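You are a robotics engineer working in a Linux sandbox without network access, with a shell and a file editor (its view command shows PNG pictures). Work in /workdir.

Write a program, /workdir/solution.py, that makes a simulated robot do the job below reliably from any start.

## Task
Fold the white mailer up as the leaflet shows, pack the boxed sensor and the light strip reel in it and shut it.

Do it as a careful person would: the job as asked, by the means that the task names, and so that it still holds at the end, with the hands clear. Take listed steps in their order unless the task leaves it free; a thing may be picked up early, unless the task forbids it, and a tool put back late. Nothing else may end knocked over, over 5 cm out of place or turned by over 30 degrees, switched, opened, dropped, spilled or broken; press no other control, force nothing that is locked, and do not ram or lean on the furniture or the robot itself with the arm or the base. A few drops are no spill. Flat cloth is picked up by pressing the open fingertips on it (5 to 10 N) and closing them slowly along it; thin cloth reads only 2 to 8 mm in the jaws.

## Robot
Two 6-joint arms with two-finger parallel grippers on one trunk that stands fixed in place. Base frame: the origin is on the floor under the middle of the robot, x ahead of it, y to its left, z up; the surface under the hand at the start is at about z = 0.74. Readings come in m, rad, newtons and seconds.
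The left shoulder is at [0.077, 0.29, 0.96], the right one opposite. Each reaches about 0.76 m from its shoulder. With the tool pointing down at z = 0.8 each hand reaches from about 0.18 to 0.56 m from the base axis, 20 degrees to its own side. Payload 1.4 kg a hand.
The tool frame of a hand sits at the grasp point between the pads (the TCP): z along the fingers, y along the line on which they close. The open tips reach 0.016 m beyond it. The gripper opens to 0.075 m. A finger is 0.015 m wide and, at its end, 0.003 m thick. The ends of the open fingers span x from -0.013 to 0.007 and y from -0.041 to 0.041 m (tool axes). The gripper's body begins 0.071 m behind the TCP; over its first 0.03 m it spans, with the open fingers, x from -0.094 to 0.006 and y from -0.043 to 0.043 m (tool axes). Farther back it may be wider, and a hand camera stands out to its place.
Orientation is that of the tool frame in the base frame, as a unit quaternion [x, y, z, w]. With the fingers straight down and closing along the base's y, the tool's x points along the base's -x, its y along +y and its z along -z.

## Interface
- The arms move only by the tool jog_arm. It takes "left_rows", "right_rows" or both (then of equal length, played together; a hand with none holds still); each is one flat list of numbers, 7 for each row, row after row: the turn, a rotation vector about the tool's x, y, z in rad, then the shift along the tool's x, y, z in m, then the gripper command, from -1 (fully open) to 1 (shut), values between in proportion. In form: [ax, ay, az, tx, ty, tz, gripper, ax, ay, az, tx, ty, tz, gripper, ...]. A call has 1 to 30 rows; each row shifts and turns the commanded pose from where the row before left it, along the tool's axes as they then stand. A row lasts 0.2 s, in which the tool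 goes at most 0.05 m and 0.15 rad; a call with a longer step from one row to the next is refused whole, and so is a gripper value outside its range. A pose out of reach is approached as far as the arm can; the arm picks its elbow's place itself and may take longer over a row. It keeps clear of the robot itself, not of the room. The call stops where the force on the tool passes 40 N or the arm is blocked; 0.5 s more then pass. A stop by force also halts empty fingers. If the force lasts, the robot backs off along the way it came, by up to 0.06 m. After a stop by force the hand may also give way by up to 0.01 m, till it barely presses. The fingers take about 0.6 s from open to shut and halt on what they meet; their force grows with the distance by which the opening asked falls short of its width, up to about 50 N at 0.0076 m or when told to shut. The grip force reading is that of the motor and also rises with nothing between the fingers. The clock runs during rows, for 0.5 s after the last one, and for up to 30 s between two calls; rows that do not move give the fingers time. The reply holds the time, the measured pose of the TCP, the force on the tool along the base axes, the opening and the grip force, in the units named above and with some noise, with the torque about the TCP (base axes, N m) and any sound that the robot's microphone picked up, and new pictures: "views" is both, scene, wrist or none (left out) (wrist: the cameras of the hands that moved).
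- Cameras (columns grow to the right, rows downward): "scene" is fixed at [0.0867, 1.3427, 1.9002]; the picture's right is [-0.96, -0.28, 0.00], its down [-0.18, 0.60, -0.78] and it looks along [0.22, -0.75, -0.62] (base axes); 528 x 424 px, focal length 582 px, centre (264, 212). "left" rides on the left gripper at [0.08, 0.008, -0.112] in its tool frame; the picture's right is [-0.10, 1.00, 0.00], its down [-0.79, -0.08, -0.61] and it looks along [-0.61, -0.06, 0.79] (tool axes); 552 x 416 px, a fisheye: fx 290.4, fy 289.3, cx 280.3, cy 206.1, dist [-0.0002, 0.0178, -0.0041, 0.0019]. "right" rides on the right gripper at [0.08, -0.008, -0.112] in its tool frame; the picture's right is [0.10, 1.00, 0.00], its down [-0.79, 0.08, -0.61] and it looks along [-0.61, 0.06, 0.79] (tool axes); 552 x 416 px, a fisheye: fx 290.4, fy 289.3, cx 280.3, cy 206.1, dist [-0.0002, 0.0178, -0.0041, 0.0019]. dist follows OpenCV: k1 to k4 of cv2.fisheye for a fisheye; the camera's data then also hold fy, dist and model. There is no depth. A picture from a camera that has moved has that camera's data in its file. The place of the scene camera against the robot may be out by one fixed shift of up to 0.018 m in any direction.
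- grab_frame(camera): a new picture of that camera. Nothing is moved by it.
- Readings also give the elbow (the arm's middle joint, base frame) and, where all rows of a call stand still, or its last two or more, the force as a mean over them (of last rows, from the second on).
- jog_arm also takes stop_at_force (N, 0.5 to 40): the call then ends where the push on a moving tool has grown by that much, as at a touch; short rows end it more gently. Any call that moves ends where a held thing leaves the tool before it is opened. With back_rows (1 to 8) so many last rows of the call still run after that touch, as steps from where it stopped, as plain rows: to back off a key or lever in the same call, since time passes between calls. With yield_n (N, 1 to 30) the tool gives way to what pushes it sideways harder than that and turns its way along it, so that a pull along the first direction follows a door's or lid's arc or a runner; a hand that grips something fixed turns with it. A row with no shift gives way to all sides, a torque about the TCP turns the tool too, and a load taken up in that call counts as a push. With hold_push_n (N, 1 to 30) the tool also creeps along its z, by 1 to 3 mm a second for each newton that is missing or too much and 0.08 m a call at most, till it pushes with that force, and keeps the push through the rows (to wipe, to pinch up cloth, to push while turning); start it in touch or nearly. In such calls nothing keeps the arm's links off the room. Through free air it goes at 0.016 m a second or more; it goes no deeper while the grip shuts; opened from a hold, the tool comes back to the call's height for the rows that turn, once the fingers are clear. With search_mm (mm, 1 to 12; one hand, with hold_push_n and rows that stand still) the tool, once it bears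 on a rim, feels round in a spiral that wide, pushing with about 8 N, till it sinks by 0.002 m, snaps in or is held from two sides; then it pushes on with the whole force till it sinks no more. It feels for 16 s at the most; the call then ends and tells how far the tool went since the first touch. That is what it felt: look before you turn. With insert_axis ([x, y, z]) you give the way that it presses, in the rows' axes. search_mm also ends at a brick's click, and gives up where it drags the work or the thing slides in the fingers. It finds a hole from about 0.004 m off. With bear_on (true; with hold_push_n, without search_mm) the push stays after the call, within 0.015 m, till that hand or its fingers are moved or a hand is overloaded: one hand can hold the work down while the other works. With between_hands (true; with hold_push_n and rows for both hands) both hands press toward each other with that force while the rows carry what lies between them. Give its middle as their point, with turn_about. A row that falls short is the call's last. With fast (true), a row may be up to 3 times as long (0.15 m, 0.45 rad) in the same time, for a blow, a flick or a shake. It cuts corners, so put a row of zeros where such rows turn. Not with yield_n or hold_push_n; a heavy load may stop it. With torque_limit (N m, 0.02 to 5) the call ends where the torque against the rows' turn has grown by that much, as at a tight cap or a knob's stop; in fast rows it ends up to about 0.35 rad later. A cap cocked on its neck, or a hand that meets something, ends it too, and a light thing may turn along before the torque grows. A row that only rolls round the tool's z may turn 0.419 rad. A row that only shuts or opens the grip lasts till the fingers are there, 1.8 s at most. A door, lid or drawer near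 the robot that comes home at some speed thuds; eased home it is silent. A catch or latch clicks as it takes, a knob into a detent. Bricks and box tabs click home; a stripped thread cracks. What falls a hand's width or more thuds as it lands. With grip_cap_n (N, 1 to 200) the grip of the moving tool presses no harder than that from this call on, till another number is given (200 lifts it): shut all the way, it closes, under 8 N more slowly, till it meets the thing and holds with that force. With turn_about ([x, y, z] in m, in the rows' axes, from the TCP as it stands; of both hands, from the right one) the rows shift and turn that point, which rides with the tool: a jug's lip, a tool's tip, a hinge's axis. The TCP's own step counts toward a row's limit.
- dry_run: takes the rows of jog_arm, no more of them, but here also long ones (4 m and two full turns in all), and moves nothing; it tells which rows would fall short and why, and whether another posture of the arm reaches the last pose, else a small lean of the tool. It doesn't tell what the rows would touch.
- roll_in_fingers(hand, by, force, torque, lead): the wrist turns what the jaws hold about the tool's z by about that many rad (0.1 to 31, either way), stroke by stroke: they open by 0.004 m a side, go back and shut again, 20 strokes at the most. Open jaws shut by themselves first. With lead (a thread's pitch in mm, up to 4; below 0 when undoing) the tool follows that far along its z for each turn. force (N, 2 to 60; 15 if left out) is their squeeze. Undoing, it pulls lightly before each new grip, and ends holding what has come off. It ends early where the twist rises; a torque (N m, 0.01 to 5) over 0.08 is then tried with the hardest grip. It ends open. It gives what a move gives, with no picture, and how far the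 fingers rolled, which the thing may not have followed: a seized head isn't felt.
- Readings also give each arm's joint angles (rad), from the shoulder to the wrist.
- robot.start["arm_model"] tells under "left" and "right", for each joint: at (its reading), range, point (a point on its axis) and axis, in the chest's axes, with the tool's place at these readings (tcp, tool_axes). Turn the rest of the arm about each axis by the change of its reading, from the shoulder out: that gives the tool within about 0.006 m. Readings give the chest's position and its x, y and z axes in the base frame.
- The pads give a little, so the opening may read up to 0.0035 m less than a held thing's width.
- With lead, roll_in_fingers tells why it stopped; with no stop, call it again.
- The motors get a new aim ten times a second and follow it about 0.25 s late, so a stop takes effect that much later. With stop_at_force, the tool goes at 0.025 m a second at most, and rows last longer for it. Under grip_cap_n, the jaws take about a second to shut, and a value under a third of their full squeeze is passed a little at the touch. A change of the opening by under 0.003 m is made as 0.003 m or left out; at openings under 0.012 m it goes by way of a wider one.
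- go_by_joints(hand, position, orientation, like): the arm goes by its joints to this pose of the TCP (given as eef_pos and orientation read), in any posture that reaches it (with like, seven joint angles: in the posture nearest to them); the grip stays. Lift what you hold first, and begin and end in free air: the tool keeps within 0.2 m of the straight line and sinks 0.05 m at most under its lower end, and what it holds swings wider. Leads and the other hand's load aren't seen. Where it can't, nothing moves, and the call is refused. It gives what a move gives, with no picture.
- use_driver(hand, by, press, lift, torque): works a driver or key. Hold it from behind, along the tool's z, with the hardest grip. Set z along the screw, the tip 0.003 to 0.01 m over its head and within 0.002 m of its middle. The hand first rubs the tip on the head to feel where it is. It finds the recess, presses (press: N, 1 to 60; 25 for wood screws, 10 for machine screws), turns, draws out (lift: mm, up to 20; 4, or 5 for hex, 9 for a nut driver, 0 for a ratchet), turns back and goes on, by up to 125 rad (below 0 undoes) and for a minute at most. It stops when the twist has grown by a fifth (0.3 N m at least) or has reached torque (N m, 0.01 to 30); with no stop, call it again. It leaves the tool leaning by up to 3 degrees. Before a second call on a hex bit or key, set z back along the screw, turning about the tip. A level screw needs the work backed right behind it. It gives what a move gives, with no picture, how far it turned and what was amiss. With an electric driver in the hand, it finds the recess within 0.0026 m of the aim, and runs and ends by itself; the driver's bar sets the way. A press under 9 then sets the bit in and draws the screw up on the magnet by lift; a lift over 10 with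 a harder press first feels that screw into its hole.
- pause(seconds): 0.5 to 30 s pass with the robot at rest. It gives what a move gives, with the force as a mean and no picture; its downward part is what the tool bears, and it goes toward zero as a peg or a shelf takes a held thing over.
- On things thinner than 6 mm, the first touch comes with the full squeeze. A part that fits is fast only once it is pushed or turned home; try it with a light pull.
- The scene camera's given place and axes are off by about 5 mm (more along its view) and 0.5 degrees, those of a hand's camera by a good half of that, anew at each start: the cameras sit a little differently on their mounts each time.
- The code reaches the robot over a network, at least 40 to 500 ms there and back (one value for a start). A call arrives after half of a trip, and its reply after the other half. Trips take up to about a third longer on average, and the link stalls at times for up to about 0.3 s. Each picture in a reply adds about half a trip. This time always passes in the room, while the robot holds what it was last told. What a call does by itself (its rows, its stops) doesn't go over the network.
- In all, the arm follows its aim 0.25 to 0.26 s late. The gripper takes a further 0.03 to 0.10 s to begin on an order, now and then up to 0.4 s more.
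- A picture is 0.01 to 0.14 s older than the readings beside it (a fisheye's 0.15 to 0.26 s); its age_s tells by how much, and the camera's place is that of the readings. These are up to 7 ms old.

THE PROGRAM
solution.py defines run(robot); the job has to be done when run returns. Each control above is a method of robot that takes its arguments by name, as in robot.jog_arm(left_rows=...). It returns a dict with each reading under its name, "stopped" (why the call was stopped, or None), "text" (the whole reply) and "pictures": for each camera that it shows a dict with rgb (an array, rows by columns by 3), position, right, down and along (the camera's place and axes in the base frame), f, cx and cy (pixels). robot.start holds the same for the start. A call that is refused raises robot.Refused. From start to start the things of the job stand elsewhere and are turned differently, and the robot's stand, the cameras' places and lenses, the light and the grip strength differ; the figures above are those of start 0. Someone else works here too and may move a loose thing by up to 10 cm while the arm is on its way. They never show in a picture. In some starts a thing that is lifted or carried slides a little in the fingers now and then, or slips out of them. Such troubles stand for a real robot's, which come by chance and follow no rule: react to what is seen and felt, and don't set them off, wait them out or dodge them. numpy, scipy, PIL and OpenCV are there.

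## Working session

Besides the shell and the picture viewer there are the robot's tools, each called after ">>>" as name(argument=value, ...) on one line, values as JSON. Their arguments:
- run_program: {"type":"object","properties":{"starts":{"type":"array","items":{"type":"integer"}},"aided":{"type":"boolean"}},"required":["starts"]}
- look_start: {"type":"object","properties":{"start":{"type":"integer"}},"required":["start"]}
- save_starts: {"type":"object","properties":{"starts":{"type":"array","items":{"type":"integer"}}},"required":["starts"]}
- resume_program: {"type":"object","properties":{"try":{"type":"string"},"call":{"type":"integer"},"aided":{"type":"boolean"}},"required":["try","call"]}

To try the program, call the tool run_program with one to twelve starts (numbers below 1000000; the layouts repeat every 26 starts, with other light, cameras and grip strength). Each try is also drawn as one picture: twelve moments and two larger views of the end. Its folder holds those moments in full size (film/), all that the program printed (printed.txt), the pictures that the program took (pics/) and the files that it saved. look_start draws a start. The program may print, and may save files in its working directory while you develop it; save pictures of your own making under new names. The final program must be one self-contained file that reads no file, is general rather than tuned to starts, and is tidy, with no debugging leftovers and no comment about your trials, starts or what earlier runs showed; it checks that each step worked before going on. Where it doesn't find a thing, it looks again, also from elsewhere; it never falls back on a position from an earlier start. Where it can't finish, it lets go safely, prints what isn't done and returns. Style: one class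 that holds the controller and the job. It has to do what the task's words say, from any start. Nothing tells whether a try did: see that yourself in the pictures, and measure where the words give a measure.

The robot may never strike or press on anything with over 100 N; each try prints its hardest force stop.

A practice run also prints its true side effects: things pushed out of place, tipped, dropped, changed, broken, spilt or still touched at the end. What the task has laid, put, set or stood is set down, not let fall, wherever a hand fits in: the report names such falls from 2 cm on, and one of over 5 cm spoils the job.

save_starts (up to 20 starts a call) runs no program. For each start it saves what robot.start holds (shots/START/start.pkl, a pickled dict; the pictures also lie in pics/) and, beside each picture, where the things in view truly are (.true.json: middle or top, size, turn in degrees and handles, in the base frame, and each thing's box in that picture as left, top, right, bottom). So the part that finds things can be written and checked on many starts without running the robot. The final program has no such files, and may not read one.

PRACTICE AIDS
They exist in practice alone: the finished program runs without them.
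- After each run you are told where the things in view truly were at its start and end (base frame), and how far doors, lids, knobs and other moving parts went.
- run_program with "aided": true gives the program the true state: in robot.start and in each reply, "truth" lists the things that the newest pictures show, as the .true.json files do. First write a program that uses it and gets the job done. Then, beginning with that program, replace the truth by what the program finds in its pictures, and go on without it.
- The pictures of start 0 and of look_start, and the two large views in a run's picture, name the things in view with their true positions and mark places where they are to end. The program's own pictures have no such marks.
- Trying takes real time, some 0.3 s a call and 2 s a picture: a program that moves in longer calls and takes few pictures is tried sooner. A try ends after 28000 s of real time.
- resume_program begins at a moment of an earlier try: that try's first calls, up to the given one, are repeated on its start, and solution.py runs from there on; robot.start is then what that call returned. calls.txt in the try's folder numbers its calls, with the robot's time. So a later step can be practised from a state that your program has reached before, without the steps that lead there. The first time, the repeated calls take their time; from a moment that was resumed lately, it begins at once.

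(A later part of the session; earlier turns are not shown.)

```bash
cd /workdir; cat src/b_core.py
```

```text
class Unfinished(Exception):
    """A step of the job could not be done."""


class MailerJob:
    def __init__(self, robot):
        self.robot = robot
        self.reading = robot.start
        self.state = np.zeros(STATE_SIZE)
        self.state[:2] = 420, 0
        self.cov = np.diag(np.r_[300, 300, 3, np.full(len(PANELS) - 1, 0.003), ARM_SPREAD, ARM_SPREAD] ** 2)
        self.last_posture = {s: np.zeros(6) for s in HAND}
        self.white = {s: None for s in HAND}
        self.table_edge, self.table_end = 280.0, 1000.0
        self.items, self.packed, self.locked, self.clicks = {}, set(), set(), 0
        self.command = {s: self.read_pose(s) for s in HAND}
        self.aim = dict(self.command)
        self.lag = {s: LAG.copy() for s in HAND}
        self.rising = {s: np.zeros(6, int) for s in HAND}
        self.load = {s: np.zeros(3) for s in HAND}
        self.point = {s: TIP for s in HAND}
        self.jaws = {s: 75.0 for s in HAND}
        self.strayed = set()
        self.touched = False

    # ---------------------------------------------------------------- where things are

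    def read_pose(self, s):
        return (np.array(self.reading[HAND[s] + "_eef_pos"]) * 1000,
                Rotation.from_quat(self.reading[HAND[s] + "_orientation"]).as_matrix())

    def read_joints(self, s):
        return inverse(s, *self.read_pose(s))[0]

    def gap(self, s):
        return self.reading[HAND[s] + "_finger_gap"] * 1000

    def nearness(self, s, q):
        """How much of what was learnt at the last posture still holds at this one."""
        return np.exp(-np.linalg.norm(q - self.last_posture[s]) / 0.6)

    def error_basis(self, s, q):
        """Change of the true joint angles with the first entries of the arm's state."""
        tcp, axes, points, joints = forward(s, q)
        levers = np.cross(joints, tcp + axes @ [-30, 0, -110] - points)[:, 2]
        motion = np.r_[np.cross(joints, [400, 0, TABLE] - points).T / 300, joints.T]
        stand = np.linalg.solve(motion.T @ motion + 1e-3 * np.eye(6), motion.T) / [300, 300, 300, 1, 1, 1]
        return np.c_[np.eye(6), self.nearness(s, q) * np.eye(6), np.diag(levers), stand]

    def joint_error(self, s, q, rising, state):
        """True less read joint angles."""
        return self.error_basis(s, q) @ state[ARM[s] + JOINTS] - BACKLASH * (2 * rising - 1)

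    def arrive(self, s, q):
        """Carries the share of the joint errors that depends on the posture over to a new one."""
        keep, local = 0.9 * self.nearness(s, q), ARM[s] + WOBBLE
        self.state[local] *= keep
        self.cov[local, :] *= keep
        self.cov[:, local] *= keep
        self.doubt(local, ARM_SPREAD[WOBBLE] * np.sqrt(1 - keep ** 2))
        self.last_posture[s] = q

    def learn(self, rows, misses, noise):
        """Kalman update with measurements that depend on the state by these rows."""
        gain = self.cov @ rows.T @ np.linalg.inv(rows @ self.cov @ rows.T + noise ** 2 * np.eye(len(rows)))
        self.state += gain @ misses
        self.cov = self.cov - gain @ rows @ self.cov

    def true_arm(self, s):
        q = self.read_joints(s)
        return forward(s, q + self.joint_error(s, q, self.rising[s], self.state))

    def frame(self):
        """Origin and axes of the mailer frame."""
        return np.array([self.state[0], self.state[1], TABLE]), turn(self.state[2] * Z)

    def where(self, s):
        """The hand's working point in the mailer frame."""
        tcp, axes = self.true_arm(s)[:2]
        origin, heading = self.frame()
        return (tcp + axes @ self.point[s] - origin) @ heading

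    def angle(self, panel):
        return np.degrees(self.state[ANGLE[panel]])

    def doubt(self, indices, spread):
        """Makes parts of the state less certain."""
        self.cov[indices, indices] += np.square(spread)

    def forget(self, indices, values, spread):
        """Starts parts of the state afresh."""
        self.state[indices] = values
        self.cov[indices, :] = self.cov[:, indices] = 0
        self.doubt(indices, spread)

    # ---------------------------------------------------------------- seeing

    def take_view(self, s):
        """A picture of a hand's camera, split into white, green and brown, with the arm's posture."""
        picture = self.robot.grab_frame(camera=HAND[s])["pictures"][HAND[s]]
        return self.make_view(s, picture)

    def make_view(self, s, picture):
        rgb = picture["rgb"].astype(np.float32)
        tcp, axes = self.read_pose(s)
        left, _, right = np.linalg.svd(np.c_[picture["right"], picture["down"], picture["along"]])
        q = self.read_joints(s)
        view = dict(s=s, picture=picture, q=q, rising=self.rising[s].copy(), gap=self.gap(s),
                    eye=(np.array(picture["position"]) * 1000 - tcp) @ axes, axes=axes.T @ left @ right)
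        lens, eye, camera = self.camera(view, self.state)[:3]
        hidden = np.zeros(rgb.shape[:2], np.uint8)
        for hand in HAND:
            tcp, axes = self.true_arm(hand)[:2]
            for part in hand_parts(self.gap(hand))[:5 if hand == s else None]:
                corners = part @ axes.T + tcp
                if ((corners - eye) @ camera[:, 2]).max() > 20:
                    outline = project(lens, eye, camera, (corners[:, None] + corners).reshape(-1, 3) / 2)
                    cv2.fillConvexPoly(hidden, cv2.convexHull(np.round(outline).astype(np.int32)), 1)
        hidden = cv2.dilate(hidden, np.ones((15, 15), np.uint8))
        hidden[:3] = hidden[-3:] = hidden[:, :3] = hidden[:, -3:] = 1
        smooth = cv2.GaussianBlur(rgb, (0, 0), 1.5)
        table = (smooth[..., 1] > 1.25 * smooth[..., 0]) & (smooth[..., 1] > 0.98 * smooth[..., 2]) & (hidden == 0)
        if self.white[s] is None:
            bright = smooth.min(2) > 0.75 * np.percentile(smooth.min(2), 99)
            self.white[s] = unit(np.median(smooth[bright], axis=0))
        green = np.median(smooth[table], axis=0) if table.sum() > 500 else 160 * self.white[s] * [0.68, 1.04, 0.9]
        level = green[1] / self.white[s][1]
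        colours = np.array([self.white[s] * 2 * level, green, self.white[s] * level * [1.5, 1.15, 0.75]])
        mix = cv2.GaussianBlur((rgb @ np.linalg.inv(colours)).astype(np.float32), (0, 0), 0.8)
        view.update(rgb=smooth / (self.white[s] * 2 * level), hidden=hidden.astype(np.float32),
                    white=mix[..., 0].copy(), green=mix[..., 1].copy(), brown=mix[..., 2].copy())
        return view

    def camera(self, view, state):
        """Lens, place and axes of a view's camera, the tool's axes and place, and the arm's joint axes."""
        s, picture = view["s"], view["picture"]
        tcp, axes, points, joints = forward(s, view["q"] + self.joint_error(s, view["q"], view["rising"], state))
        mount, optics = state[ARM[s] + MOUNT], state[ARM[s] + LENS]
        lens = dict(dist=picture["dist"], focus=np.array([picture["f"], picture["fy"]]) * (1 + optics[0]),
                    centre=[picture["cx"], picture["cy"]] + optics[1:])
        return lens, tcp + axes @ (view["eye"] + mount[:3]), axes @ turn(mount[3:]) @ view["axes"], axes, tcp, points, joints

    def expected_edges(self, view, state):
        """The mailer's outline against the table and its visible brown cut edges, as the state has them."""
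        lens, eye, camera = self.camera(view, state)[:3]
        rots, shifts = place_panels(state)
        own = rots[EDGE_PANEL]
        points = np.einsum("nij,nj->ni", own, EDGE_POINT) + shifts[EDGE_PANEL]
        outward, face = np.einsum("nij,nj->ni", own, EDGE_NORMAL), own[:, :, 2]
        along, sight = np.cross(face, outward), unit(points - eye)
        across = unit(np.cross(along, sight))
        across *= np.where((across * outward).sum(1) < 0, -1, 1)[:, None]
        border = points + across * CARD / 2 * np.where(EDGE_CUT, abs((across * face).sum(1)), 1)[:, None]
        seen = nearest_card(rots, shifts, eye, points) > 1 - 4 / np.linalg.norm(points - eye, axis=1)
        seen &= abs((along * sight).sum(1)) < 0.93
        free = np.isinf(nearest_card(rots, shifts, eye, np.vstack([border + 2 * across, border + 5 * across])))
        outline = seen & free.reshape(2, -1).all(0) & (sight[:, 2] < -0.15)
        rim = seen & EDGE_CUT & ((outward * sight).sum(1) < -0.3)
        rim &= nearest_card(rots, shifts, eye, points + 4 * outward) > 1 - 4 / np.linalg.norm(points - eye, axis=1)
        index = np.r_[np.flatnonzero(outline), np.flatnonzero(rim)]
        points = np.vstack([border[outline], points[rim]])
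        pixels, ahead, aside = project(lens, eye, camera, points + np.array([0 * points, along[index], across[index]]))
        tangent = unit(ahead - pixels)
        normal = tangent[:, ::-1] * [1, -1]
        scale = ((aside - pixels) * normal).sum(1)
        keep = pick(view["hidden"], pixels[None])[0] < 0.5 if len(index) else np.zeros(0, bool)
        edges = dict(point=points, pixel=pixels, tangent=tangent, normal=normal * np.sign(scale)[:, None], scale=abs(scale),
                     across=across[index], panel=EDGE_PANEL[index], rim=np.arange(len(index)) >= outline.sum())
        return {key: value[keep] for key, value in edges.items()}

    @staticmethod
    def edge_response(view, edges, reach):
        """How much the picture looks like each edge, at half pixel steps across it."""
        steps = np.arange(-2 * reach - 10, 2 * reach + 11) / 2
        pixels = edges["pixel"][:, None] + steps[:, None] * edges["normal"][:, None]
        along = [pixels + k * edges["tangent"][:, None] for k in (-2, 0, 2)]
        green, brown, white = (sum(pick(view[key], p) for p in along) / 3 for key in ("green", "brown", "white"))
        card = white + 0.7 * brown

        def at(profile, *shifts):
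            return sum(profile[:, 10 + k:profile.shape[1] - 10 + k] for k in shifts) / len(shifts)

        table = at(green, 7, 10) / np.maximum(at(green, 7, 10) + at(card, 7, 10), 0.15)
        shaded = (at(card, -3, -5) - at(card, 3, 5)) / (np.maximum(at(card, -4), at(card, -9)) + 0.1).clip(0.25)
        step = np.maximum(at(green, 3, 5) - at(green, -3, -5), 0.6 * shaded * np.clip(4 * table - 2, 0, 1))
        ridge = at(brown, -2, 0, 2) - np.maximum(at(brown, -10), at(brown, 10))
        response = np.where(edges["rim"][:, None], 1.5 * ridge, step)
        return steps[10:-10], response * (pick(view["hidden"], pixels)[:, 10:-10] < 0.5)

    def edge_jacobian(self, view, state, points, normals, push, panels=None):
        """Change with the state of where points show, along pixel normals; push is its gradient with respect to each point."""
        lens, eye, camera, axes, _, joint_points, joints = self.camera(view, state)
        rows, arm = np.zeros((len(points), STATE_SIZE)), ARM[view["s"]]
        moment = np.cross(points, push)

        def swing(pivots, directions):
            return moment @ directions.T + push @ np.cross(pivots, directions).T

        rows[:, arm + MOUNT] = -np.c_[push @ axes, swing(np.tile(eye, (3, 1)), axes.T)]
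        rows[:, arm + LENS] = np.c_[((project(lens, eye, camera, points) - lens["centre"]) * normals).sum(1), normals]
        if panels is not None:
            rots, shifts = place_panels(state)
            creases = np.einsum("kij,kj->ki", rots, CREASE)
            creases[0] = Z
            rows[:, :2] = push[:, :2]
            rows[:, 2:2 + len(PANELS)] = swing(np.einsum("kij,kj->ki", rots, PIVOT) + shifts, creases) * MOVED_BY[panels]
            rows[:, arm + JOINTS] = -swing(joint_points, joints) @ self.error_basis(view["s"], view["q"])
        return rows

    def fit(self, view, start, reaches=(14, 9, 6, 4, 3)):
        """Fits the state to a view. Gives the state, its covariance, and the edges with whether each was found."""
        state, cov = start.copy(), self.cov
        scale = np.sqrt(np.diag(self.cov))
        prior = np.linalg.inv(self.cov / np.outer(scale, scale))
        for reach in reaches:
            edges = self.expected_edges(view, state)
            edges["found"] = np.zeros(len(edges["rim"]), bool)
            if len(edges["rim"]) < 10:
                break
            steps, response = self.edge_response(view, edges, reach)
            best = np.clip((response * (1 - 0.4 * (steps / reach) ** 2)).argmax(1), 1, len(steps) - 2)
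            before, peak, after = (response[np.arange(len(best)), best + k] for k in (-1, 0, 1))
            offset = steps[best] + np.clip(0.25 * (before - after) / np.minimum(before - 2 * peak + after, -1e-6), -0.5, 0.5)
            valid = (peak > 0.25) & (abs(offset) < reach - 0.4)
            rows = scale * self.edge_jacobian(view, state, edges["point"], edges["normal"],
                                              edges["across"] * edges["scale"][:, None], edges["panel"])
            noise = np.hypot(1.0, 0.8 * edges["scale"]) * max(1, reach / 4)
            miss = offset
            for tolerance in (reach / 2, reach / 3, reach / 4):
                weight = valid / (1 + (miss / max(tolerance, 0.8)) ** 2) / noise ** 2
                information = prior + rows.T @ (rows * weight[:, None])
                change = np.linalg.solve(information, rows.T @ (weight * offset) + prior @ ((self.state - state) / scale))
                miss = offset - rows @ change
            state += change * scale
            cov = np.linalg.inv(information) * np.outer(scale, scale)
            edges["found"] = valid & (abs(miss) < np.maximum(1.3, 0.9 * edges["scale"]))
        return state, cov, edges

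    def match(self, view, state, panel=None):
        """Evidence for a state: the edges of a panel (and all it carries) that show, less some for those that don't."""
        edges = self.expected_edges(view, state)
        own = MOVED_BY[edges["panel"], PANELS.index(panel or "floor")]
        if not own.any():
            return 0.0
        edges = {key: value[own] for key, value in edges.items()}
        return float((np.clip(self.edge_response(view, edges, 3)[1].max(1) / 0.5, 0, 1) - 0.4).sum())

    def likely_shifts(self, view, reach=40):
        """The changes of the mailer's pose by which most edges fall on something like them, best first."""
        edges = self.expected_edges(view, self.state)
        if len(edges["rim"]) < 10:
            return []
        rows = self.edge_jacobian(view, self.state, edges["point"], edges["normal"], edges["across"] * edges["scale"][:, None], edges["panel"])
        response = cv2.dilate(np.clip(self.edge_response(view, edges, reach)[1] / 0.5, 0, 1).astype(np.float32), np.ones((1, 9)))
        shifts = np.mgrid[-30:31:3, -30:31:3, -0.18:0.19:0.03].reshape(3, -1).T
        offsets = np.clip(np.round(2 * (shifts @ rows[:, POSE].T + reach)), 0, 4 * reach).astype(int)
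        score = response[np.arange(len(rows)), offsets].mean(1) - 0.0015 * np.linalg.norm(shifts * [1, 1, 150], axis=1)
        best = shifts[score.argmax()]
        return [best, shifts[np.where(np.linalg.norm((shifts - best) * [1, 1, 150], axis=1) > 12, score, -1).argmax()]]

    def calibrate_camera(self, views):
        """Finds the open fingertips in some views of one hand, which ties its camera to the tool."""
        view = views[0]
        for side in (1, -1):
            lens, eye, camera, axes, tcp = self.camera(view, self.state)[:5]
            tip = tcp + axes @ [7, side * (view["gap"] / 2 + 1.5), 15]
            pixel = project(lens, eye, camera, tip)
            grid = pixel + np.stack(np.meshgrid(*[np.arange(-22, 22, 0.25)] * 2), -1)
            patches = []
            for each in views:
                white, green = pick(each["white"], grid), pick(each["green"], grid)
                dark = np.percentile(white[green < 0.25], 10) if (green < 0.25).any() else 0.3
                light = max(np.percentile(white, 97), 0.8)
                patches.append(green * light / (light - dark) + (white - dark) / (light - dark))
            labels = cv2.connectedComponents((np.median(patches, axis=0) < 0.5).astype(np.uint8))[1]
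            rooted = labels[-1][labels[-1] > 0]
            if not len(rooted):
                return False
            finger = grid[labels == np.bincount(rooted).argmax()]
            end = finger[finger[:, 1] < finger[:, 1].min() + 3]
            if np.ptp(end[:, 0]) > 12 or end[:, 1].min() < pixel[1] - 21:
                return False
            push = (project(lens, eye, camera, tip + np.eye(3)) - pixel).T
            self.learn(self.edge_jacobian(view, self.state, np.array([tip, tip]), np.eye(2), push), end.mean(0) - pixel, 0.5)
        return True

    def table_map(self, view, image, height=0.0, pitch=4.0):
        """An image of a view laid onto the table, rows along x from 0 and columns along y from -700; 0 where unseen."""
        xs, ys = np.meshgrid(np.arange(0, 1000, pitch), np.arange(-700, 700, pitch), indexing="ij")
        pixels = project(*self.camera(view, self.state)[:3], np.stack([xs, ys, 0 * xs + TABLE + height], -1))
        return pick(image.astype(np.float32), pixels) * (pick(view["hidden"], pixels) < 0.5)

    def search_mailer(self, view):
        """Poses at which the card that lies flat fits the picture best, best first."""
        card = (view["white"] > 0.45) & (abs(view["green"]) < 0.35)
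        evidence = self.table_map(view, card * 1.0 - (view["green"] > 0.45))
        inside = cv2.resize(cv2.copyMakeBorder((LABELS >= 0).astype(np.float32), 42, 42, 42, 42, 0), None,
                            fx=0.25, fy=0.25, interpolation=cv2.INTER_AREA)
        shape = inside - 1.5 * (cv2.dilate(inside, np.ones((11, 11), np.uint8)) - inside)
        found = []
        for heading in range(-180, 180, 4):
            score = cv2.filter2D(evidence, -1, cv2.warpAffine(shape, cv2.getRotationMatrix2D((85, 85), heading, 1), (171, 171)),
                                 borderType=cv2.BORDER_CONSTANT)
            row, column = np.unravel_index(score.argmax(), score.shape)
            found.append((score.max(), 4.0 * row, 4.0 * column - 700, np.radians(heading)))
        peaks = [f for i, f in enumerate(found) if f[0] >= max(found[i - 1][0], found[(i + 1) % len(found)][0])]
        return [np.array(f[1:]) for f in sorted(peaks, reverse=True)[:3]]

    # ---------------------------------------------------------------- moving

    def plan(self, s, places, axes=None, force=None, jaws=None, stride=35.0, swing=0.11):
        """Rows that take the hand's working point through places of the mailer frame.

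        axes, force (that the hand exerts) and jaws are given once or for each place, and change evenly on the way.
        The joints' lag and their give under the force are added to the command.
        """
        places = np.reshape(places, (-1, 3)).astype(float)
        origin, heading = self.frame()
        tcp0, axes0 = self.aim[s]
        count = len(places)
        all_axes = np.broadcast_to(axes0 if axes is None else heading @ axes, (count, 3, 3))
        forces = np.broadcast_to(self.load[s] if force is None else np.asarray(force, float) @ heading.T, (count, 3))
        gaps = np.broadcast_to(self.jaws[s] if jaws is None else jaws, (count,))
        if self.load[s].any() or forces.any():
            self.touched = True
            last = inverse(s, tcp0, axes0)[0]
        else:
            last = inverse(s, *self.true_arm(s)[:2])[0]
        rows, place0 = [], tcp0 + axes0 @ self.point[s]
        for place1, axes1, force1, gap1 in zip(origin + places @ heading.T, all_axes, forces, gaps):
            twist = rotvec(axes0.T @ axes1)
            steps = int(max(1, np.ceil(np.linalg.norm(place1 - place0) / stride), np.ceil(np.linalg.norm(twist) / swing)))
            for part in np.arange(1, steps + 1) / steps:
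                place, tool_axes = place0 + part * (place1 - place0), axes0 @ turn(part * twist)
                self.aim[s] = place - tool_axes @ self.point[s], tool_axes
                q = inverse(s, *self.aim[s])[0]
                moved = abs(q - last) > 0.001
                self.rising[s], last = np.where(moved, q > last, self.rising[s]), np.where(moved, q, last)
                points, joints = forward(s, q)[2:]
                give = np.cross(joints, place - points) @ (self.load[s] + part * (force1 - self.load[s])) / STIFFNESS
                command = q - self.joint_error(s, q, self.rising[s], self.state) + self.lag[s][self.rising[s], range(6)] + give
                rows.append(self.order(s, command, self.jaws[s] + part * (gap1 - self.jaws[s])))
            place0, axes0, self.load[s], self.jaws[s] = place1, axes1, force1.copy(), float(gap1)
        return rows

    def order(self, s, q, gap):
        q = np.clip(q, LIMITS[:, 0] + 0.005, LIMITS[:, 1] - 0.005)
        q[2] = max(q[2], FOREARM_BEND + 0.1)
        return (*forward(s, q)[:2], gap)

    def play(self, orders, rest=1, **options):
        """Takes one or both hands through their commanded poses, then rests. Tells whether they ran to the end.

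        A stop puts the commands of both hands back to where they are, so the way is taken up again from there.
        """
        count = max(len(own) for own in orders.values()) + rest
        last = {s: orders[s][-1] if orders.get(s) else (*self.command[s], self.jaws[s]) for s in HAND}
        hands, steps = list(orders), [{s: (orders.get(s, [])[k:] or [last[s]])[0] for s in HAND} for k in range(count)]
        stops = 0
        while steps:
            rows, done = {s: [] for s in hands}, []
            while steps and len(done) < 25:
                moves = {s: (steps[0][s][0] - self.command[s][0], rotvec(self.command[s][1].T @ steps[0][s][1])) for s in hands}
                parts = int(max(max(np.linalg.norm(shift) / 49, np.linalg.norm(twist) / 0.148) for shift, twist in moves.values())) + 1
                for s, (shift, twist) in moves.items():
                    rows[s] += [*twist / parts, *shift @ self.command[s][1] / parts / 1000, 1 - steps[0][s][2] / 37.5]
                    self.command[s] = self.command[s][0] + shift / parts, self.command[s][1] @ turn(twist / parts)
                done.append(steps.pop(0) if parts == 1 else None)
            self.reading = self.robot.jog_arm(**{HAND[s] + "_rows": [float(v) for v in rows[s]] for s in hands}, **options)
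            self.clicks += "".join(re.findall(r"heard:.*", self.reading["text"])).count("click")
            self.strayed |= {s for s in hands if HAND[s] + " hand out of reach" in self.reading["text"]}
            if self.reading["stopped"]:
                self.strayed = set()
                self.command, stops = {s: self.read_pose(s) for s in HAND}, stops + 1
                if "left the tool" not in self.reading["stopped"] or stops > 3:
                    self.aim, self.load = {s: self.true_arm(s)[:2] for s in HAND}, {s: np.zeros(3) for s in HAND}
                    return False
                row = int(re.search(r"row (\d+)", self.reading["stopped"] + " row 1").group(1))
                hands, steps = list(HAND), [step for step in done[row - 1:] if step] + steps or [last]
        return True

    def resync(self, s):
        """After rows that fell short, makes the robot's commanded pose known again. The hand must be in free air."""
        if s in self.strayed:
            tcp, axes = self.read_pose(s)
            self.reading = self.robot.go_by_joints(hand=HAND[s], position=(tcp / 1000).tolist(),
                                                   orientation=Rotation.from_matrix(axes).as_quat().tolist())
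            self.command[s], self.strayed = (tcp, axes), self.strayed - {s}

    def move(self, s, places, axes=None, force=None, jaws=None, stride=35.0, swing=0.11, rest=1):
        return self.play({s: self.plan(s, places, axes, force, jaws, stride, swing)}, rest)

    def hover(self, poses):
        """Takes hands by their joints through free air to poses: place, tool axes and opening."""
        origin, heading = self.frame()
        orders = {}
        for s, (place, axes, gap) in poses.items():
            self.resync(s)
            self.point[s] = TIP
            start, end = inverse(s, *self.aim[s])[0], inverse(s, origin + heading @ (place - axes @ TIP), heading @ axes)[0]
            way = [forward(s, q)[:2] for q in np.linspace(start, end, int(abs(end - start).max() / 0.1) + 2)[1:]]
            orders[s] = self.plan(s, [(tcp + own @ TIP - origin) @ heading for tcp, own in way], [heading.T @ own for _, own in way],
                                  (0, 0, 0), np.linspace(self.jaws[s], gap, len(way) + 1)[1:], stride=45, swing=0.145)
        self.play(orders, rest=2)

    def settle(self, s, place, axes=None, jaws=None, tolerance=1.2, stride=35.0):
        """Moves through free air, then learns the joints' lag from what is missing until the hand is there."""
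        for _ in range(4):
            before = self.read_joints(s)
            self.move(s, place, axes, (0, 0, 0), jaws, stride, rest=2)
            place, axes = np.reshape(place, (-1, 3))[-1], None
            q = self.read_joints(s)
            lag = inverse(s, *self.command[s])[0] - q
            missing = inverse(s, *self.aim[s])[0] - q - self.joint_error(s, q, self.rising[s], self.state)
            for j, up in enumerate(self.rising[s]):
                sign = 2 * up - 1
                if (q[j] - before[j]) * sign > 0.0015:
                    self.lag[s][up, j] += 0.7 * np.clip(lag[j] - self.lag[s][up, j], -0.015, 0.015)
                elif missing[j] * sign > 0.002:
                    self.lag[s][up, j] += 0.002 * sign
            self.lag[s] = np.clip(self.lag[s], LAG - 0.022, LAG + 0.022)
            if np.linalg.norm(self.where(s) - place) < tolerance:
                break

    def set_jaws(self, s, gap, cap=200, rest=3):
        self.jaws[s] = float(gap)
        self.play({s: []}, rest, grip_cap_n=cap)

    def compliance(self, s):
        """How far (mm/N) the working point gives way, in the mailer frame."""
        tcp, axes, points, joints = self.true_arm(s)
        levers = np.cross(joints, tcp + axes @ self.point[s] - points) @ self.frame()[1]
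        return levers.T @ (levers / STIFFNESS[:, None])

    def make_up(self, s, place, extra):
        """The extra force with which the next move makes up for what the working point is short of a place."""
        extra = extra + 0.7 * np.linalg.solve(self.compliance(s) + 0.3 * np.eye(3), place - self.where(s))
        return extra * min(1, 9 / max(np.linalg.norm(extra), 1e-6))

    def follow(self, s, places, axes, forces, jaws=None, finger=0, stride=12.0, within=np.inf):
        """Takes the working point, or one fingertip, through places against a load. Tries up to thrice to get within reach of each."""
        count, extra = len(places), np.zeros(3)
        for place, own, force, gap in zip(places, np.broadcast_to(axes, (count, 3, 3)), np.broadcast_to(forces, (count, 3)),
                                          np.broadcast_to(self.jaws[s] if jaws is None else jaws, count)):
            if finger:
                self.point[s] = TIP + finger * gap / 2 * Y
            for _ in range(3):
                self.move(s, place, own, force + extra, gap, stride, rest=0)
                self.note("follow", place, place - self.where(s), force + extra, trace=s)
                extra = self.make_up(s, place, extra)
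                if np.linalg.norm((place - self.where(s))[:2]) < within:
                    break

    def on_card(self, panel, point, angles={}):
        """Place in the mailer frame of a point given on the flat blank, and the panel's axes (z: its inner face)."""
        state = self.state.copy()
        state[POSE] = 0
        for name, degrees in angles.items():
            state[ANGLE[name]] = np.radians(degrees)
        rot, shift = (each[PANELS.index(panel)] for each in place_panels(state))
        return rot @ point + shift - TABLE * Z, rot
```

```bash
cd /workdir; cat src/c_job.py
```

```text
    # ---------------------------------------------------------------- keeping track of the mailer

    def seek_angle(self, view, panel, span):
        """Tries a panel at all angles of a span and takes the one that shows best. Tells whether any does."""
        angles, state, scores = np.radians(np.arange(span[0], span[1] + 1, 2.5)), self.state.copy(), []
        for state[ANGLE[panel]] in angles:
            scores.append(self.match(view, state, panel))
        if max(scores) > 3:
            self.forget([ANGLE[panel]], angles[np.argmax(scores)], 0.08)
        return max(scores) > 3

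    def refit(self, view):
        """Fits the state to a view, from where it is and from the likely shifts. Gives the edges found, or 0 if too few."""
        state, cov, best = self.state.copy(), self.cov.copy(), None
        for shift in [np.zeros(3)] + self.likely_shifts(view):
            self.state, self.cov = state.copy(), cov.copy()
            if shift.any():
                if np.linalg.norm((best[1][POSE] - state[POSE] - shift) * [1, 1, 150]) < 7:
                    break
                self.state[POSE] += shift
                self.doubt(POSE, [6, 6, 0.05])
            fitted, spread, edges = self.fit(view, self.state, (8, 5, 4, 3) if shift.any() else (14, 9, 6, 4, 3))
            score = edges["found"].sum() - 0.3 * (~edges["found"]).sum() - 8 * shift.any()
            if best is None or score > best[0]:
                best = score, fitted, spread, edges
        found, outline = best[3]["found"], ~best[3]["rim"]
        self.note("edges", seen=best[3])
        good = found.sum() >= 35 and found[outline].sum() > 0.55 * outline.sum()
        self.state, self.cov = best[1:3] if good else (state, cov)
        return found.sum() * good

    def refit_from(self, view, indices, guesses, spread):
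        """Fits the state to a view from several guesses of some of its entries, and keeps the best fit."""
        before = best = 0, self.state, self.cov
        for guess in guesses:
            self.state, self.cov = before[1].copy(), before[2].copy()
            self.forget(indices, guess, spread)
            best = max(best, (self.refit(view), self.state, self.cov), key=lambda fitted: fitted[0])
        _, self.state, self.cov = best
        return best[0]

    def look(self, s, spans={}, widely=False):
        """Updates the estimate from a hand's picture, seeking the angles of some panels over spans of degrees.

        Tells whether the mailer and those panels were seen.
        """
        view = self.take_view(s)
        self.arrive(s, view["q"])
        if self.touched:
            self.doubt(POSE, [4, 4, 0.04])
            self.doubt(3 + np.flatnonzero(abs(self.state[3:2 + len(PANELS)]) > 0.05), 0.03)
        good = self.refit(view)
        for panel, span in spans.items():
            good = good or self.refit_from(view, [ANGLE[panel]], np.radians(np.arange(*span, 20)), 0.15)
        if widely and not good:
            good = self.refit_from(view, POSE, self.state[POSE] + np.mgrid[-100:101:50, -100:101:50, :1].reshape(3, -1).T, [15, 15, 0.15])
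        if spans:
            shown = [self.seek_angle(view, panel, span) for panel, span in spans.items()]
            good = self.refit(view) and all(shown)
        self.touched &= not good
        return bool(good)

    def see(self, s, spans={}):
        """Looks with a hand from where it is and, if that fails, from other places."""
        pose = self.where(s), self.axes(s), self.jaws[s]
        if self.look(s, spans):
            return
        for x, y, z, heading, tilt in (330, 190, 230, 0, 15), (400, 230, 230, -60, 15), (300, 300, 300, -25, 15):
            self.hover({s: (*self.in_base((x, s * y, z), tool(s * heading, tilt)), 75)})
            if self.look(s, spans, widely=True):
                self.hover({s: pose})
                return
        raise Unfinished("the mailer is not to be seen as it should be")

    def overview(self, spans={}):
        """Looks at the mailer from above with both hands."""
        self.hover({s: (*self.in_base((330, s * 170, 240), tool(0, 18)), 75) for s in HAND})
        if not [s for s in HAND if self.look(s, spans)]:
            flat = abs(self.state[3:2 + len(PANELS)]).max() < 0.4
            if not (flat and self.find_blank(self.take_view(1))):
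                self.see(1, spans)
            self.look(-1, spans)

    def find_blank(self, view):
        """Seeks the flat blank anywhere in a view."""
        before, best = (self.state.copy(), self.cov.copy()), None
        self.arrive(view["s"], view["q"])
        for pose in self.search_mailer(view):
            self.forget(POSE, pose, [50, 50, 0.2])
            state, cov, edges = self.fit(view, self.state, (20, 14, 9, 6, 4, 3))
            found = edges["found"][~edges["rim"]]
            if found.sum() > 120 and found.mean() > 0.75 and (best is None or found.mean() > best[0]):
                best = found.mean(), state, cov
        self.state, self.cov = best[1:] if best else before
        return best is not None

    def survey(self, rise):
        """Looks over the table from several postures, which calibrates the arms. Tells whether the blank was found."""
        views = {s: [] for s in HAND}
        for x, y, z, heading, tilt in (310, 170, 300, 0, 12), (380, 130, 250, -50, 5), (330, 330, 300, 25, 10), (330, 170, 300, -10, 25):
            self.hover({s: (*self.in_base((x, s * y, z + rise), tool(s * heading, tilt)), 75) for s in HAND})
            for s in HAND:
                views[s].append(self.take_view(s))
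        for s in HAND:
            self.calibrate_camera(views[s])
        views, found = [view for pair in zip(*views.values()) for view in pair], False
        for view in views:
            if not found:
                found = self.find_blank(view)
                continue
            self.arrive(view["s"], view["q"])
            state, cov, edges = self.fit(view, self.state, (30, 20, 14, 9, 6, 4, 3))
            if edges["found"].sum() > 60 and edges["found"][~edges["rim"]].mean() > 0.75:
                self.state, self.cov = state, cov
        self.measure_table(views)
        for name in ITEMS:
            spotted = [each for each in (self.spot(name, view) for view in views) if each]
            if spotted:
                self.items[name] = max(spotted, key=lambda each: each[1])[0]
        return found

    def measure_table(self, views):
        """Finds the x at which the table top begins, and the x at which something stands on it behind the blank."""
        green, seen = (sum(self.table_map(view, view["green"] > level) for view in views) for level in (0.55, -np.inf))
        rows = np.flatnonzero((green[:, 75:275] > 0.5).sum(1) > 25)
        if len(rows):
            self.table_edge = 4.0 * rows[0] + 4
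        origin, heading = self.frame()
        blank = np.zeros(green.shape, np.uint8)
        for outline in OUTLINE:
            corners = outline @ heading[:2, :2].T + origin[:2] + [0, 700]
            cv2.fillPoly(blank, [np.int32(corners[:, ::-1] / 4)], 1)
        taken = (green < 0.2 * seen) & (cv2.dilate(blank, np.ones((7, 7), np.uint8)) == 0)
        rows = np.flatnonzero(cv2.morphologyEx(np.uint8(taken), cv2.MORPH_OPEN, np.ones((3, 3), np.uint8))[165:, 155:196].any(1))
        if len(rows):
            self.table_end = 660 + 4.0 * rows[0]

    # ---------------------------------------------------------------- handling card

    def in_base(self, place, axes):
        """A place and tool axes of the base frame (height over the table) in the mailer frame."""
        origin, heading = self.frame()
        return (np.add(place, [0, 0, TABLE]) - origin) @ heading, heading.T @ axes

    def axes(self, s):
        """The tool axes at which a hand aims, in the mailer frame."""
        return self.frame()[1].T @ self.aim[s][1]

    def aside(self, s):
        """The pose of a hand that keeps out of the way."""
        return *self.in_base((300, s * 330, 220), tool(0, 10)), self.jaws[s]

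    def margin(self, s, place, axes):
        """How far (rad) the arm is from a limit with the fingertips at a place of the mailer frame."""
        origin, heading = self.frame()
        return inverse(s, origin + heading @ (place - axes @ TIP), heading @ axes)[1]

    def felt(self, s):
        """The force on a hand, in the mailer frame."""
        return np.array(self.reading[HAND[s] + "_force"]) @ self.frame()[1]

    def torque(self, s):
        """The torque (N mm) on a hand about its TCP, in the mailer frame."""
        return np.array(self.reading[HAND[s] + "_wrist_torque"]) * 1000 @ self.frame()[1]

    def press(self, s, x, y, axes, force):
        """Holds flat card down with both open fingertips, rocking the hand until they bear evenly."""
        self.point[s] = lowest_edge(axes)
        self.settle(s, [(x, y, 40), (x, y, 10)], axes, 75, tolerance=1.5)
        self.move(s, (x, y, 2), stride=4, rest=0)
        self.move(s, (x, y, 2), force=-15 * Z, rest=1)
        rocker = unit(np.cross(axes[:, 1], Z))
        for _ in range(4):
            excess = self.torque(s) @ rocker / (15 * 75)
            if abs(excess) < 0.2:
                break
            axes = about(rocker, 3 * np.clip(excess, -0.6, 0.6)) @ axes
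            self.move(s, (x, y, 2), axes, rest=0)
        self.move(s, (x, y, 2), force=-force * Z, rest=0)

    def pin(self, s, x, y, axes, force):
        """Holds flat card down with the shut fingertips."""
        self.point[s] = lowest_edge(axes)
        self.settle(s, [(x, y, 45), (x, y, 10)], axes, 0, tolerance=1.5)
        self.move(s, (x, y, 2), stride=4, rest=0)
        self.move(s, [(x, y, 2)] * 3, force=np.outer([0.2, 0.6, 1], -force * Z), rest=0)

    def land(self, s, place):
        """Sets the working point down on a level surface, and learns from the touch how high the hand truly is."""
        self.move(s, [place] * 2, force=[0 * Z, -7 * Z], stride=4)
        self.arrive(s, self.read_joints(s))
        tcp, axes, points, joints = self.true_arm(s)
        row = np.zeros((1, STATE_SIZE))
        row[0, ARM[s] + JOINTS] = np.cross(joints, tcp + axes @ self.point[s] - points)[:, 2] @ self.error_basis(s, self.last_posture[s])
        miss = place[2] - self.where(s)[2] - 0.1 * self.felt(s)[2]
        self.note("land", miss, self.felt(s))
        if self.felt(s)[2] > 3 and abs(miss) < 8:
            self.learn(row, [miss], 0.6)

    def let_go(self, s, rise=80):
        """Takes the load off a hand that presses, and lifts it."""
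        self.move(s, self.where(s) + np.outer([0, 6, rise], Z), force=(0, 0, 0), rest=0)

    def back_out(self, s, distance, gap=None):
        """Draws a hand back along its fingers."""
        self.move(s, self.where(s) - distance * self.axes(s)[:, 2], force=(0, 0, 0), jaws=gap, rest=0)

    def bench(self, lead):
        """The pose in which the mailer is worked on: square to the robot, its middle at least lead from the table's edge."""
        best = np.clip(self.table_end - 297, 388, 402) if self.angle("back") < 30 else 410
        return np.array([max(best, self.table_edge + lead), 0, 0])

    def off(self, goal):
        """How far the mailer is from a pose, in units of what is still good enough."""
        return abs(np.r_[self.state[:2] - goal[:2], wrapped(self.state[2] - goal[2])] / [8, 15, 0.055]).max()

    def align(self, goal, grips):
        """Slides the blank to a pose."""
        for attempt in range(8):
            if self.off(goal) < 1 + attempt / 6:
                return
            self.drag(goal, grips)
            self.overview()
        raise Unfinished("the blank could not be slid into place")

    def drag(self, goal, choice):
        """Slides the blank toward a pose under a fingertip of each hand, as far as they reach with a choice of grips."""
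        origin, heading = self.frame()
        swing, shift = wrapped(goal[2] - self.state[2]), np.r_[goal[:2] - origin[:2], 0] @ heading
        axes = {s: heading.T @ tool(-s * 10, 8, s * 6) for s in HAND}

        def route(grip, share, count=4):
            return np.array([shift * part + turn(swing * part * Z) @ grip + 3 * Z for part in np.linspace(0, share, count)])

        def room(s, path):
            reach = min(self.margin(s, place + lift * Z, axes[s]) for place in path for lift in (-25, 90))
            return min(reach - 0.1, ((origin + path @ heading.T)[:, 0].min() - max(self.table_edge + 15, 310)) / 200)

        options = []
        for share in 1, 0.6, 0.35, 0.15:
            routes = [route(grip, share) for grip in choice]
            rooms = {s: [room(s, path) for path in routes] for s in HAND}
            for i, j in np.ndindex(len(choice), len(choice)):
                merit = min(rooms[1][i], rooms[-1][j], (((routes[i] - routes[j]) @ heading[1]).min() - 160) / 600)
                options.append((merit + share * (merit > 0), share, {1: choice[i], -1: choice[j]}))
        _, share, grips = max(options, key=lambda option: option[0])
        self.note("drag", _, share, *grips.values())
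        paths = {s: route(grips[s], share, int(share * (np.linalg.norm(shift) + 160 * abs(swing)) / 18) + 2) for s in HAND}
        self.hover({s: (paths[s][0] + 85 * Z, axes[s], 0) for s in HAND})
        self.point = {s: lowest_edge(axes[s]) for s in HAND}
        self.play({s: self.plan(s, paths[s][0] + 9 * Z) for s in HAND})
        self.play({s: self.plan(s, [paths[s][0]] * 3, force=np.outer([0, -3, -9], Z), stride=4) for s in HAND}, rest=0)
        first, extra = {s: self.where(s) for s in HAND}, {s: 4.5 * unit(paths[s][1] - paths[s][0]) for s in HAND}
        beyond = {s: 5 * unit(paths[s][-1] - paths[s][-2]) for s in HAND}
        for k in [*range(1, len(paths[1])), *[-1] * 6]:
            ahead = {s: paths[s][k] + first[s] - paths[s][0] + beyond[s] * (k < 0) for s in HAND}
            if k < 0 and max((ahead[s] - self.where(s)) @ unit(beyond[s]) for s in HAND) < 2:
                break
            if not self.play({s: self.plan(s, ahead[s], force=extra[s] - 9 * Z, stride=9) for s in HAND}, rest=0):
                break
            extra = {s: self.make_up(s, ahead[s], extra[s]) for s in HAND}
        last = {s: self.where(s) for s in HAND}
        self.play({s: self.plan(s, last[s] + np.outer([0, 8, 80], Z), force=(0, 0, 0)) for s in HAND}, rest=0)
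        last = {s: last[s] - 1.4 * beyond[s] for s in HAND}
        before, after = (complex(*(each[1] - each[-1])[:2]) for each in (first, last))
        turned = np.angle(after / before)
        moved = (last[1] + last[-1] - turn(turned * Z) @ (first[1] + first[-1])) / 2
        self.forget(POSE, [*(origin + heading @ moved)[:2], wrapped(self.state[2] + turned)], [10, 10, 0.08])
        self.note("expected", self.state[:2], np.degrees(self.state[2]))

    def pinch_up(self, s, edge, level, gap, lift):
        """Starts a fold: one fingertip presses inside the crease, the other pinches the free edge and lifts it."""
        hinge = s * X
        edge = np.add(edge, s * 4 * Y)
        self.point[s] = lowest_edge(level) + s * gap / 2 * Y
        self.settle(s, edge + 35 * Z, about(hinge, -3) @ level, gap, tolerance=2)
        self.look(s)
        self.settle(s, edge + 8 * Z, tolerance=1.2)
        self.move(s, [edge] * 2, force=[0 * Z, -6 * Z], stride=4, rest=0)
        roll = -3.0
        for _ in range(8):
            self.move(s, edge, about(hinge, roll) @ level, -25 * Z, stride=4, rest=0)
            share = 0.5 - self.torque(s) @ hinge / (25 * gap)
            self.note("share", roll, share, self.where(s), self.felt(s), trace=s)
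            if 0.62 < share < 0.9:
                break
            roll += np.clip(3.5 * (0.76 - share), -1.2, 1.8)
        self.set_jaws(s, gap - 24, 8.5, 5)
        self.point[s] = lowest_edge(level) - s * self.gap(s) / 2 * Y
        place = self.where(s) * [1, 1, 0] + 2 * Z
        self.note("gap", self.gap(s), place, roll, share)
        self.move(s, [place] * 3, [about(hinge, part) @ level for part in (roll + 2, 28, lift)], np.outer([-30, -30, -23], Z), swing=0.07)
        self.note("gap", self.gap(s), self.where(s), self.felt(s), peek=s)
        self.set_jaws(s, 75, rest=2)
        self.move(s, [place + 4 * Z, place + 45 * Z], [about(hinge, lift) @ level, about(hinge, 10) @ level], (0, 0, 0))

    def shovel(self, s, x, edge, crease, tilt, gap):
        """Slides the lower finger under a flap whose fold is started, and brings the upper one near its face."""
        axes = tool(0, tilt, s * 45)
        self.point[s] = lowest_edge(axes) + s * (gap / 2 + 3) * Y
        self.settle(s, [(x, s * (edge + 16), 35), (x, s * (edge + 13), 6)], axes, gap, tolerance=2)
        self.land(s, (x, s * (edge + 13), 0))
        self.move(s, (x, s * (edge + 13), 2), force=(0, 0, 0), rest=0)
        self.note("hover", self.where(s), self.felt(s))
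        self.follow(s, [(x, s * y, 2.5) for y in np.linspace(edge, crease + 25, 3)], axes, (0, -s * 1.5, 0.5), stride=6)
        self.point[s] = TIP + s * 4.5 * Y
        self.move(s, (x, s * (crease + 12), 9.5), force=(0, -s * 2, 0), jaws=9, stride=2)

    def assume(self, panel, degrees, spread=8.0):
        """Sets what a panel's angle should be after a step."""
        self.forget([ANGLE[panel]], np.radians(degrees), np.radians(spread))

    @staticmethod
    def until(done, trouble, tries=4):
        """Yields a try for as long as something is not done, and gives up when the tries are spent."""
        for attempt in range(tries):
            if done():
                return
            yield attempt
        if not done():
            raise Unfinished(trouble)

    def until_bent(self, panel, degrees, tries=4):
        """Yields a try for as long as a panel is not seen to stand at some angle or more."""
        name = panel if panel in MIDDLE_PANELS else f"{HAND[panel[1]]} {panel[0]}"
        return self.until(lambda: self.angle(panel) >= degrees, f"the {name} panel does not keep its fold", tries)

    def start_fold(self, panel):
        """Lifts the edge of a flap that lies flat far enough for a finger to get under it."""
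        s, (edge, tilt, gap, lift) = panel[1], STARTED[panel]
        level = tool(0, max(tilt, 15 * (self.angle("back") > 30)))
        for _ in self.until_bent(panel, 10, tries=5):
            self.hover({s: (np.add(edge, [0, -s * 32, 85]), level, gap)})
            self.pinch_up(s, edge, level, gap, lift)
            self.assume(panel, 17)
            self.see(s, {panel: (0, 45)})
```

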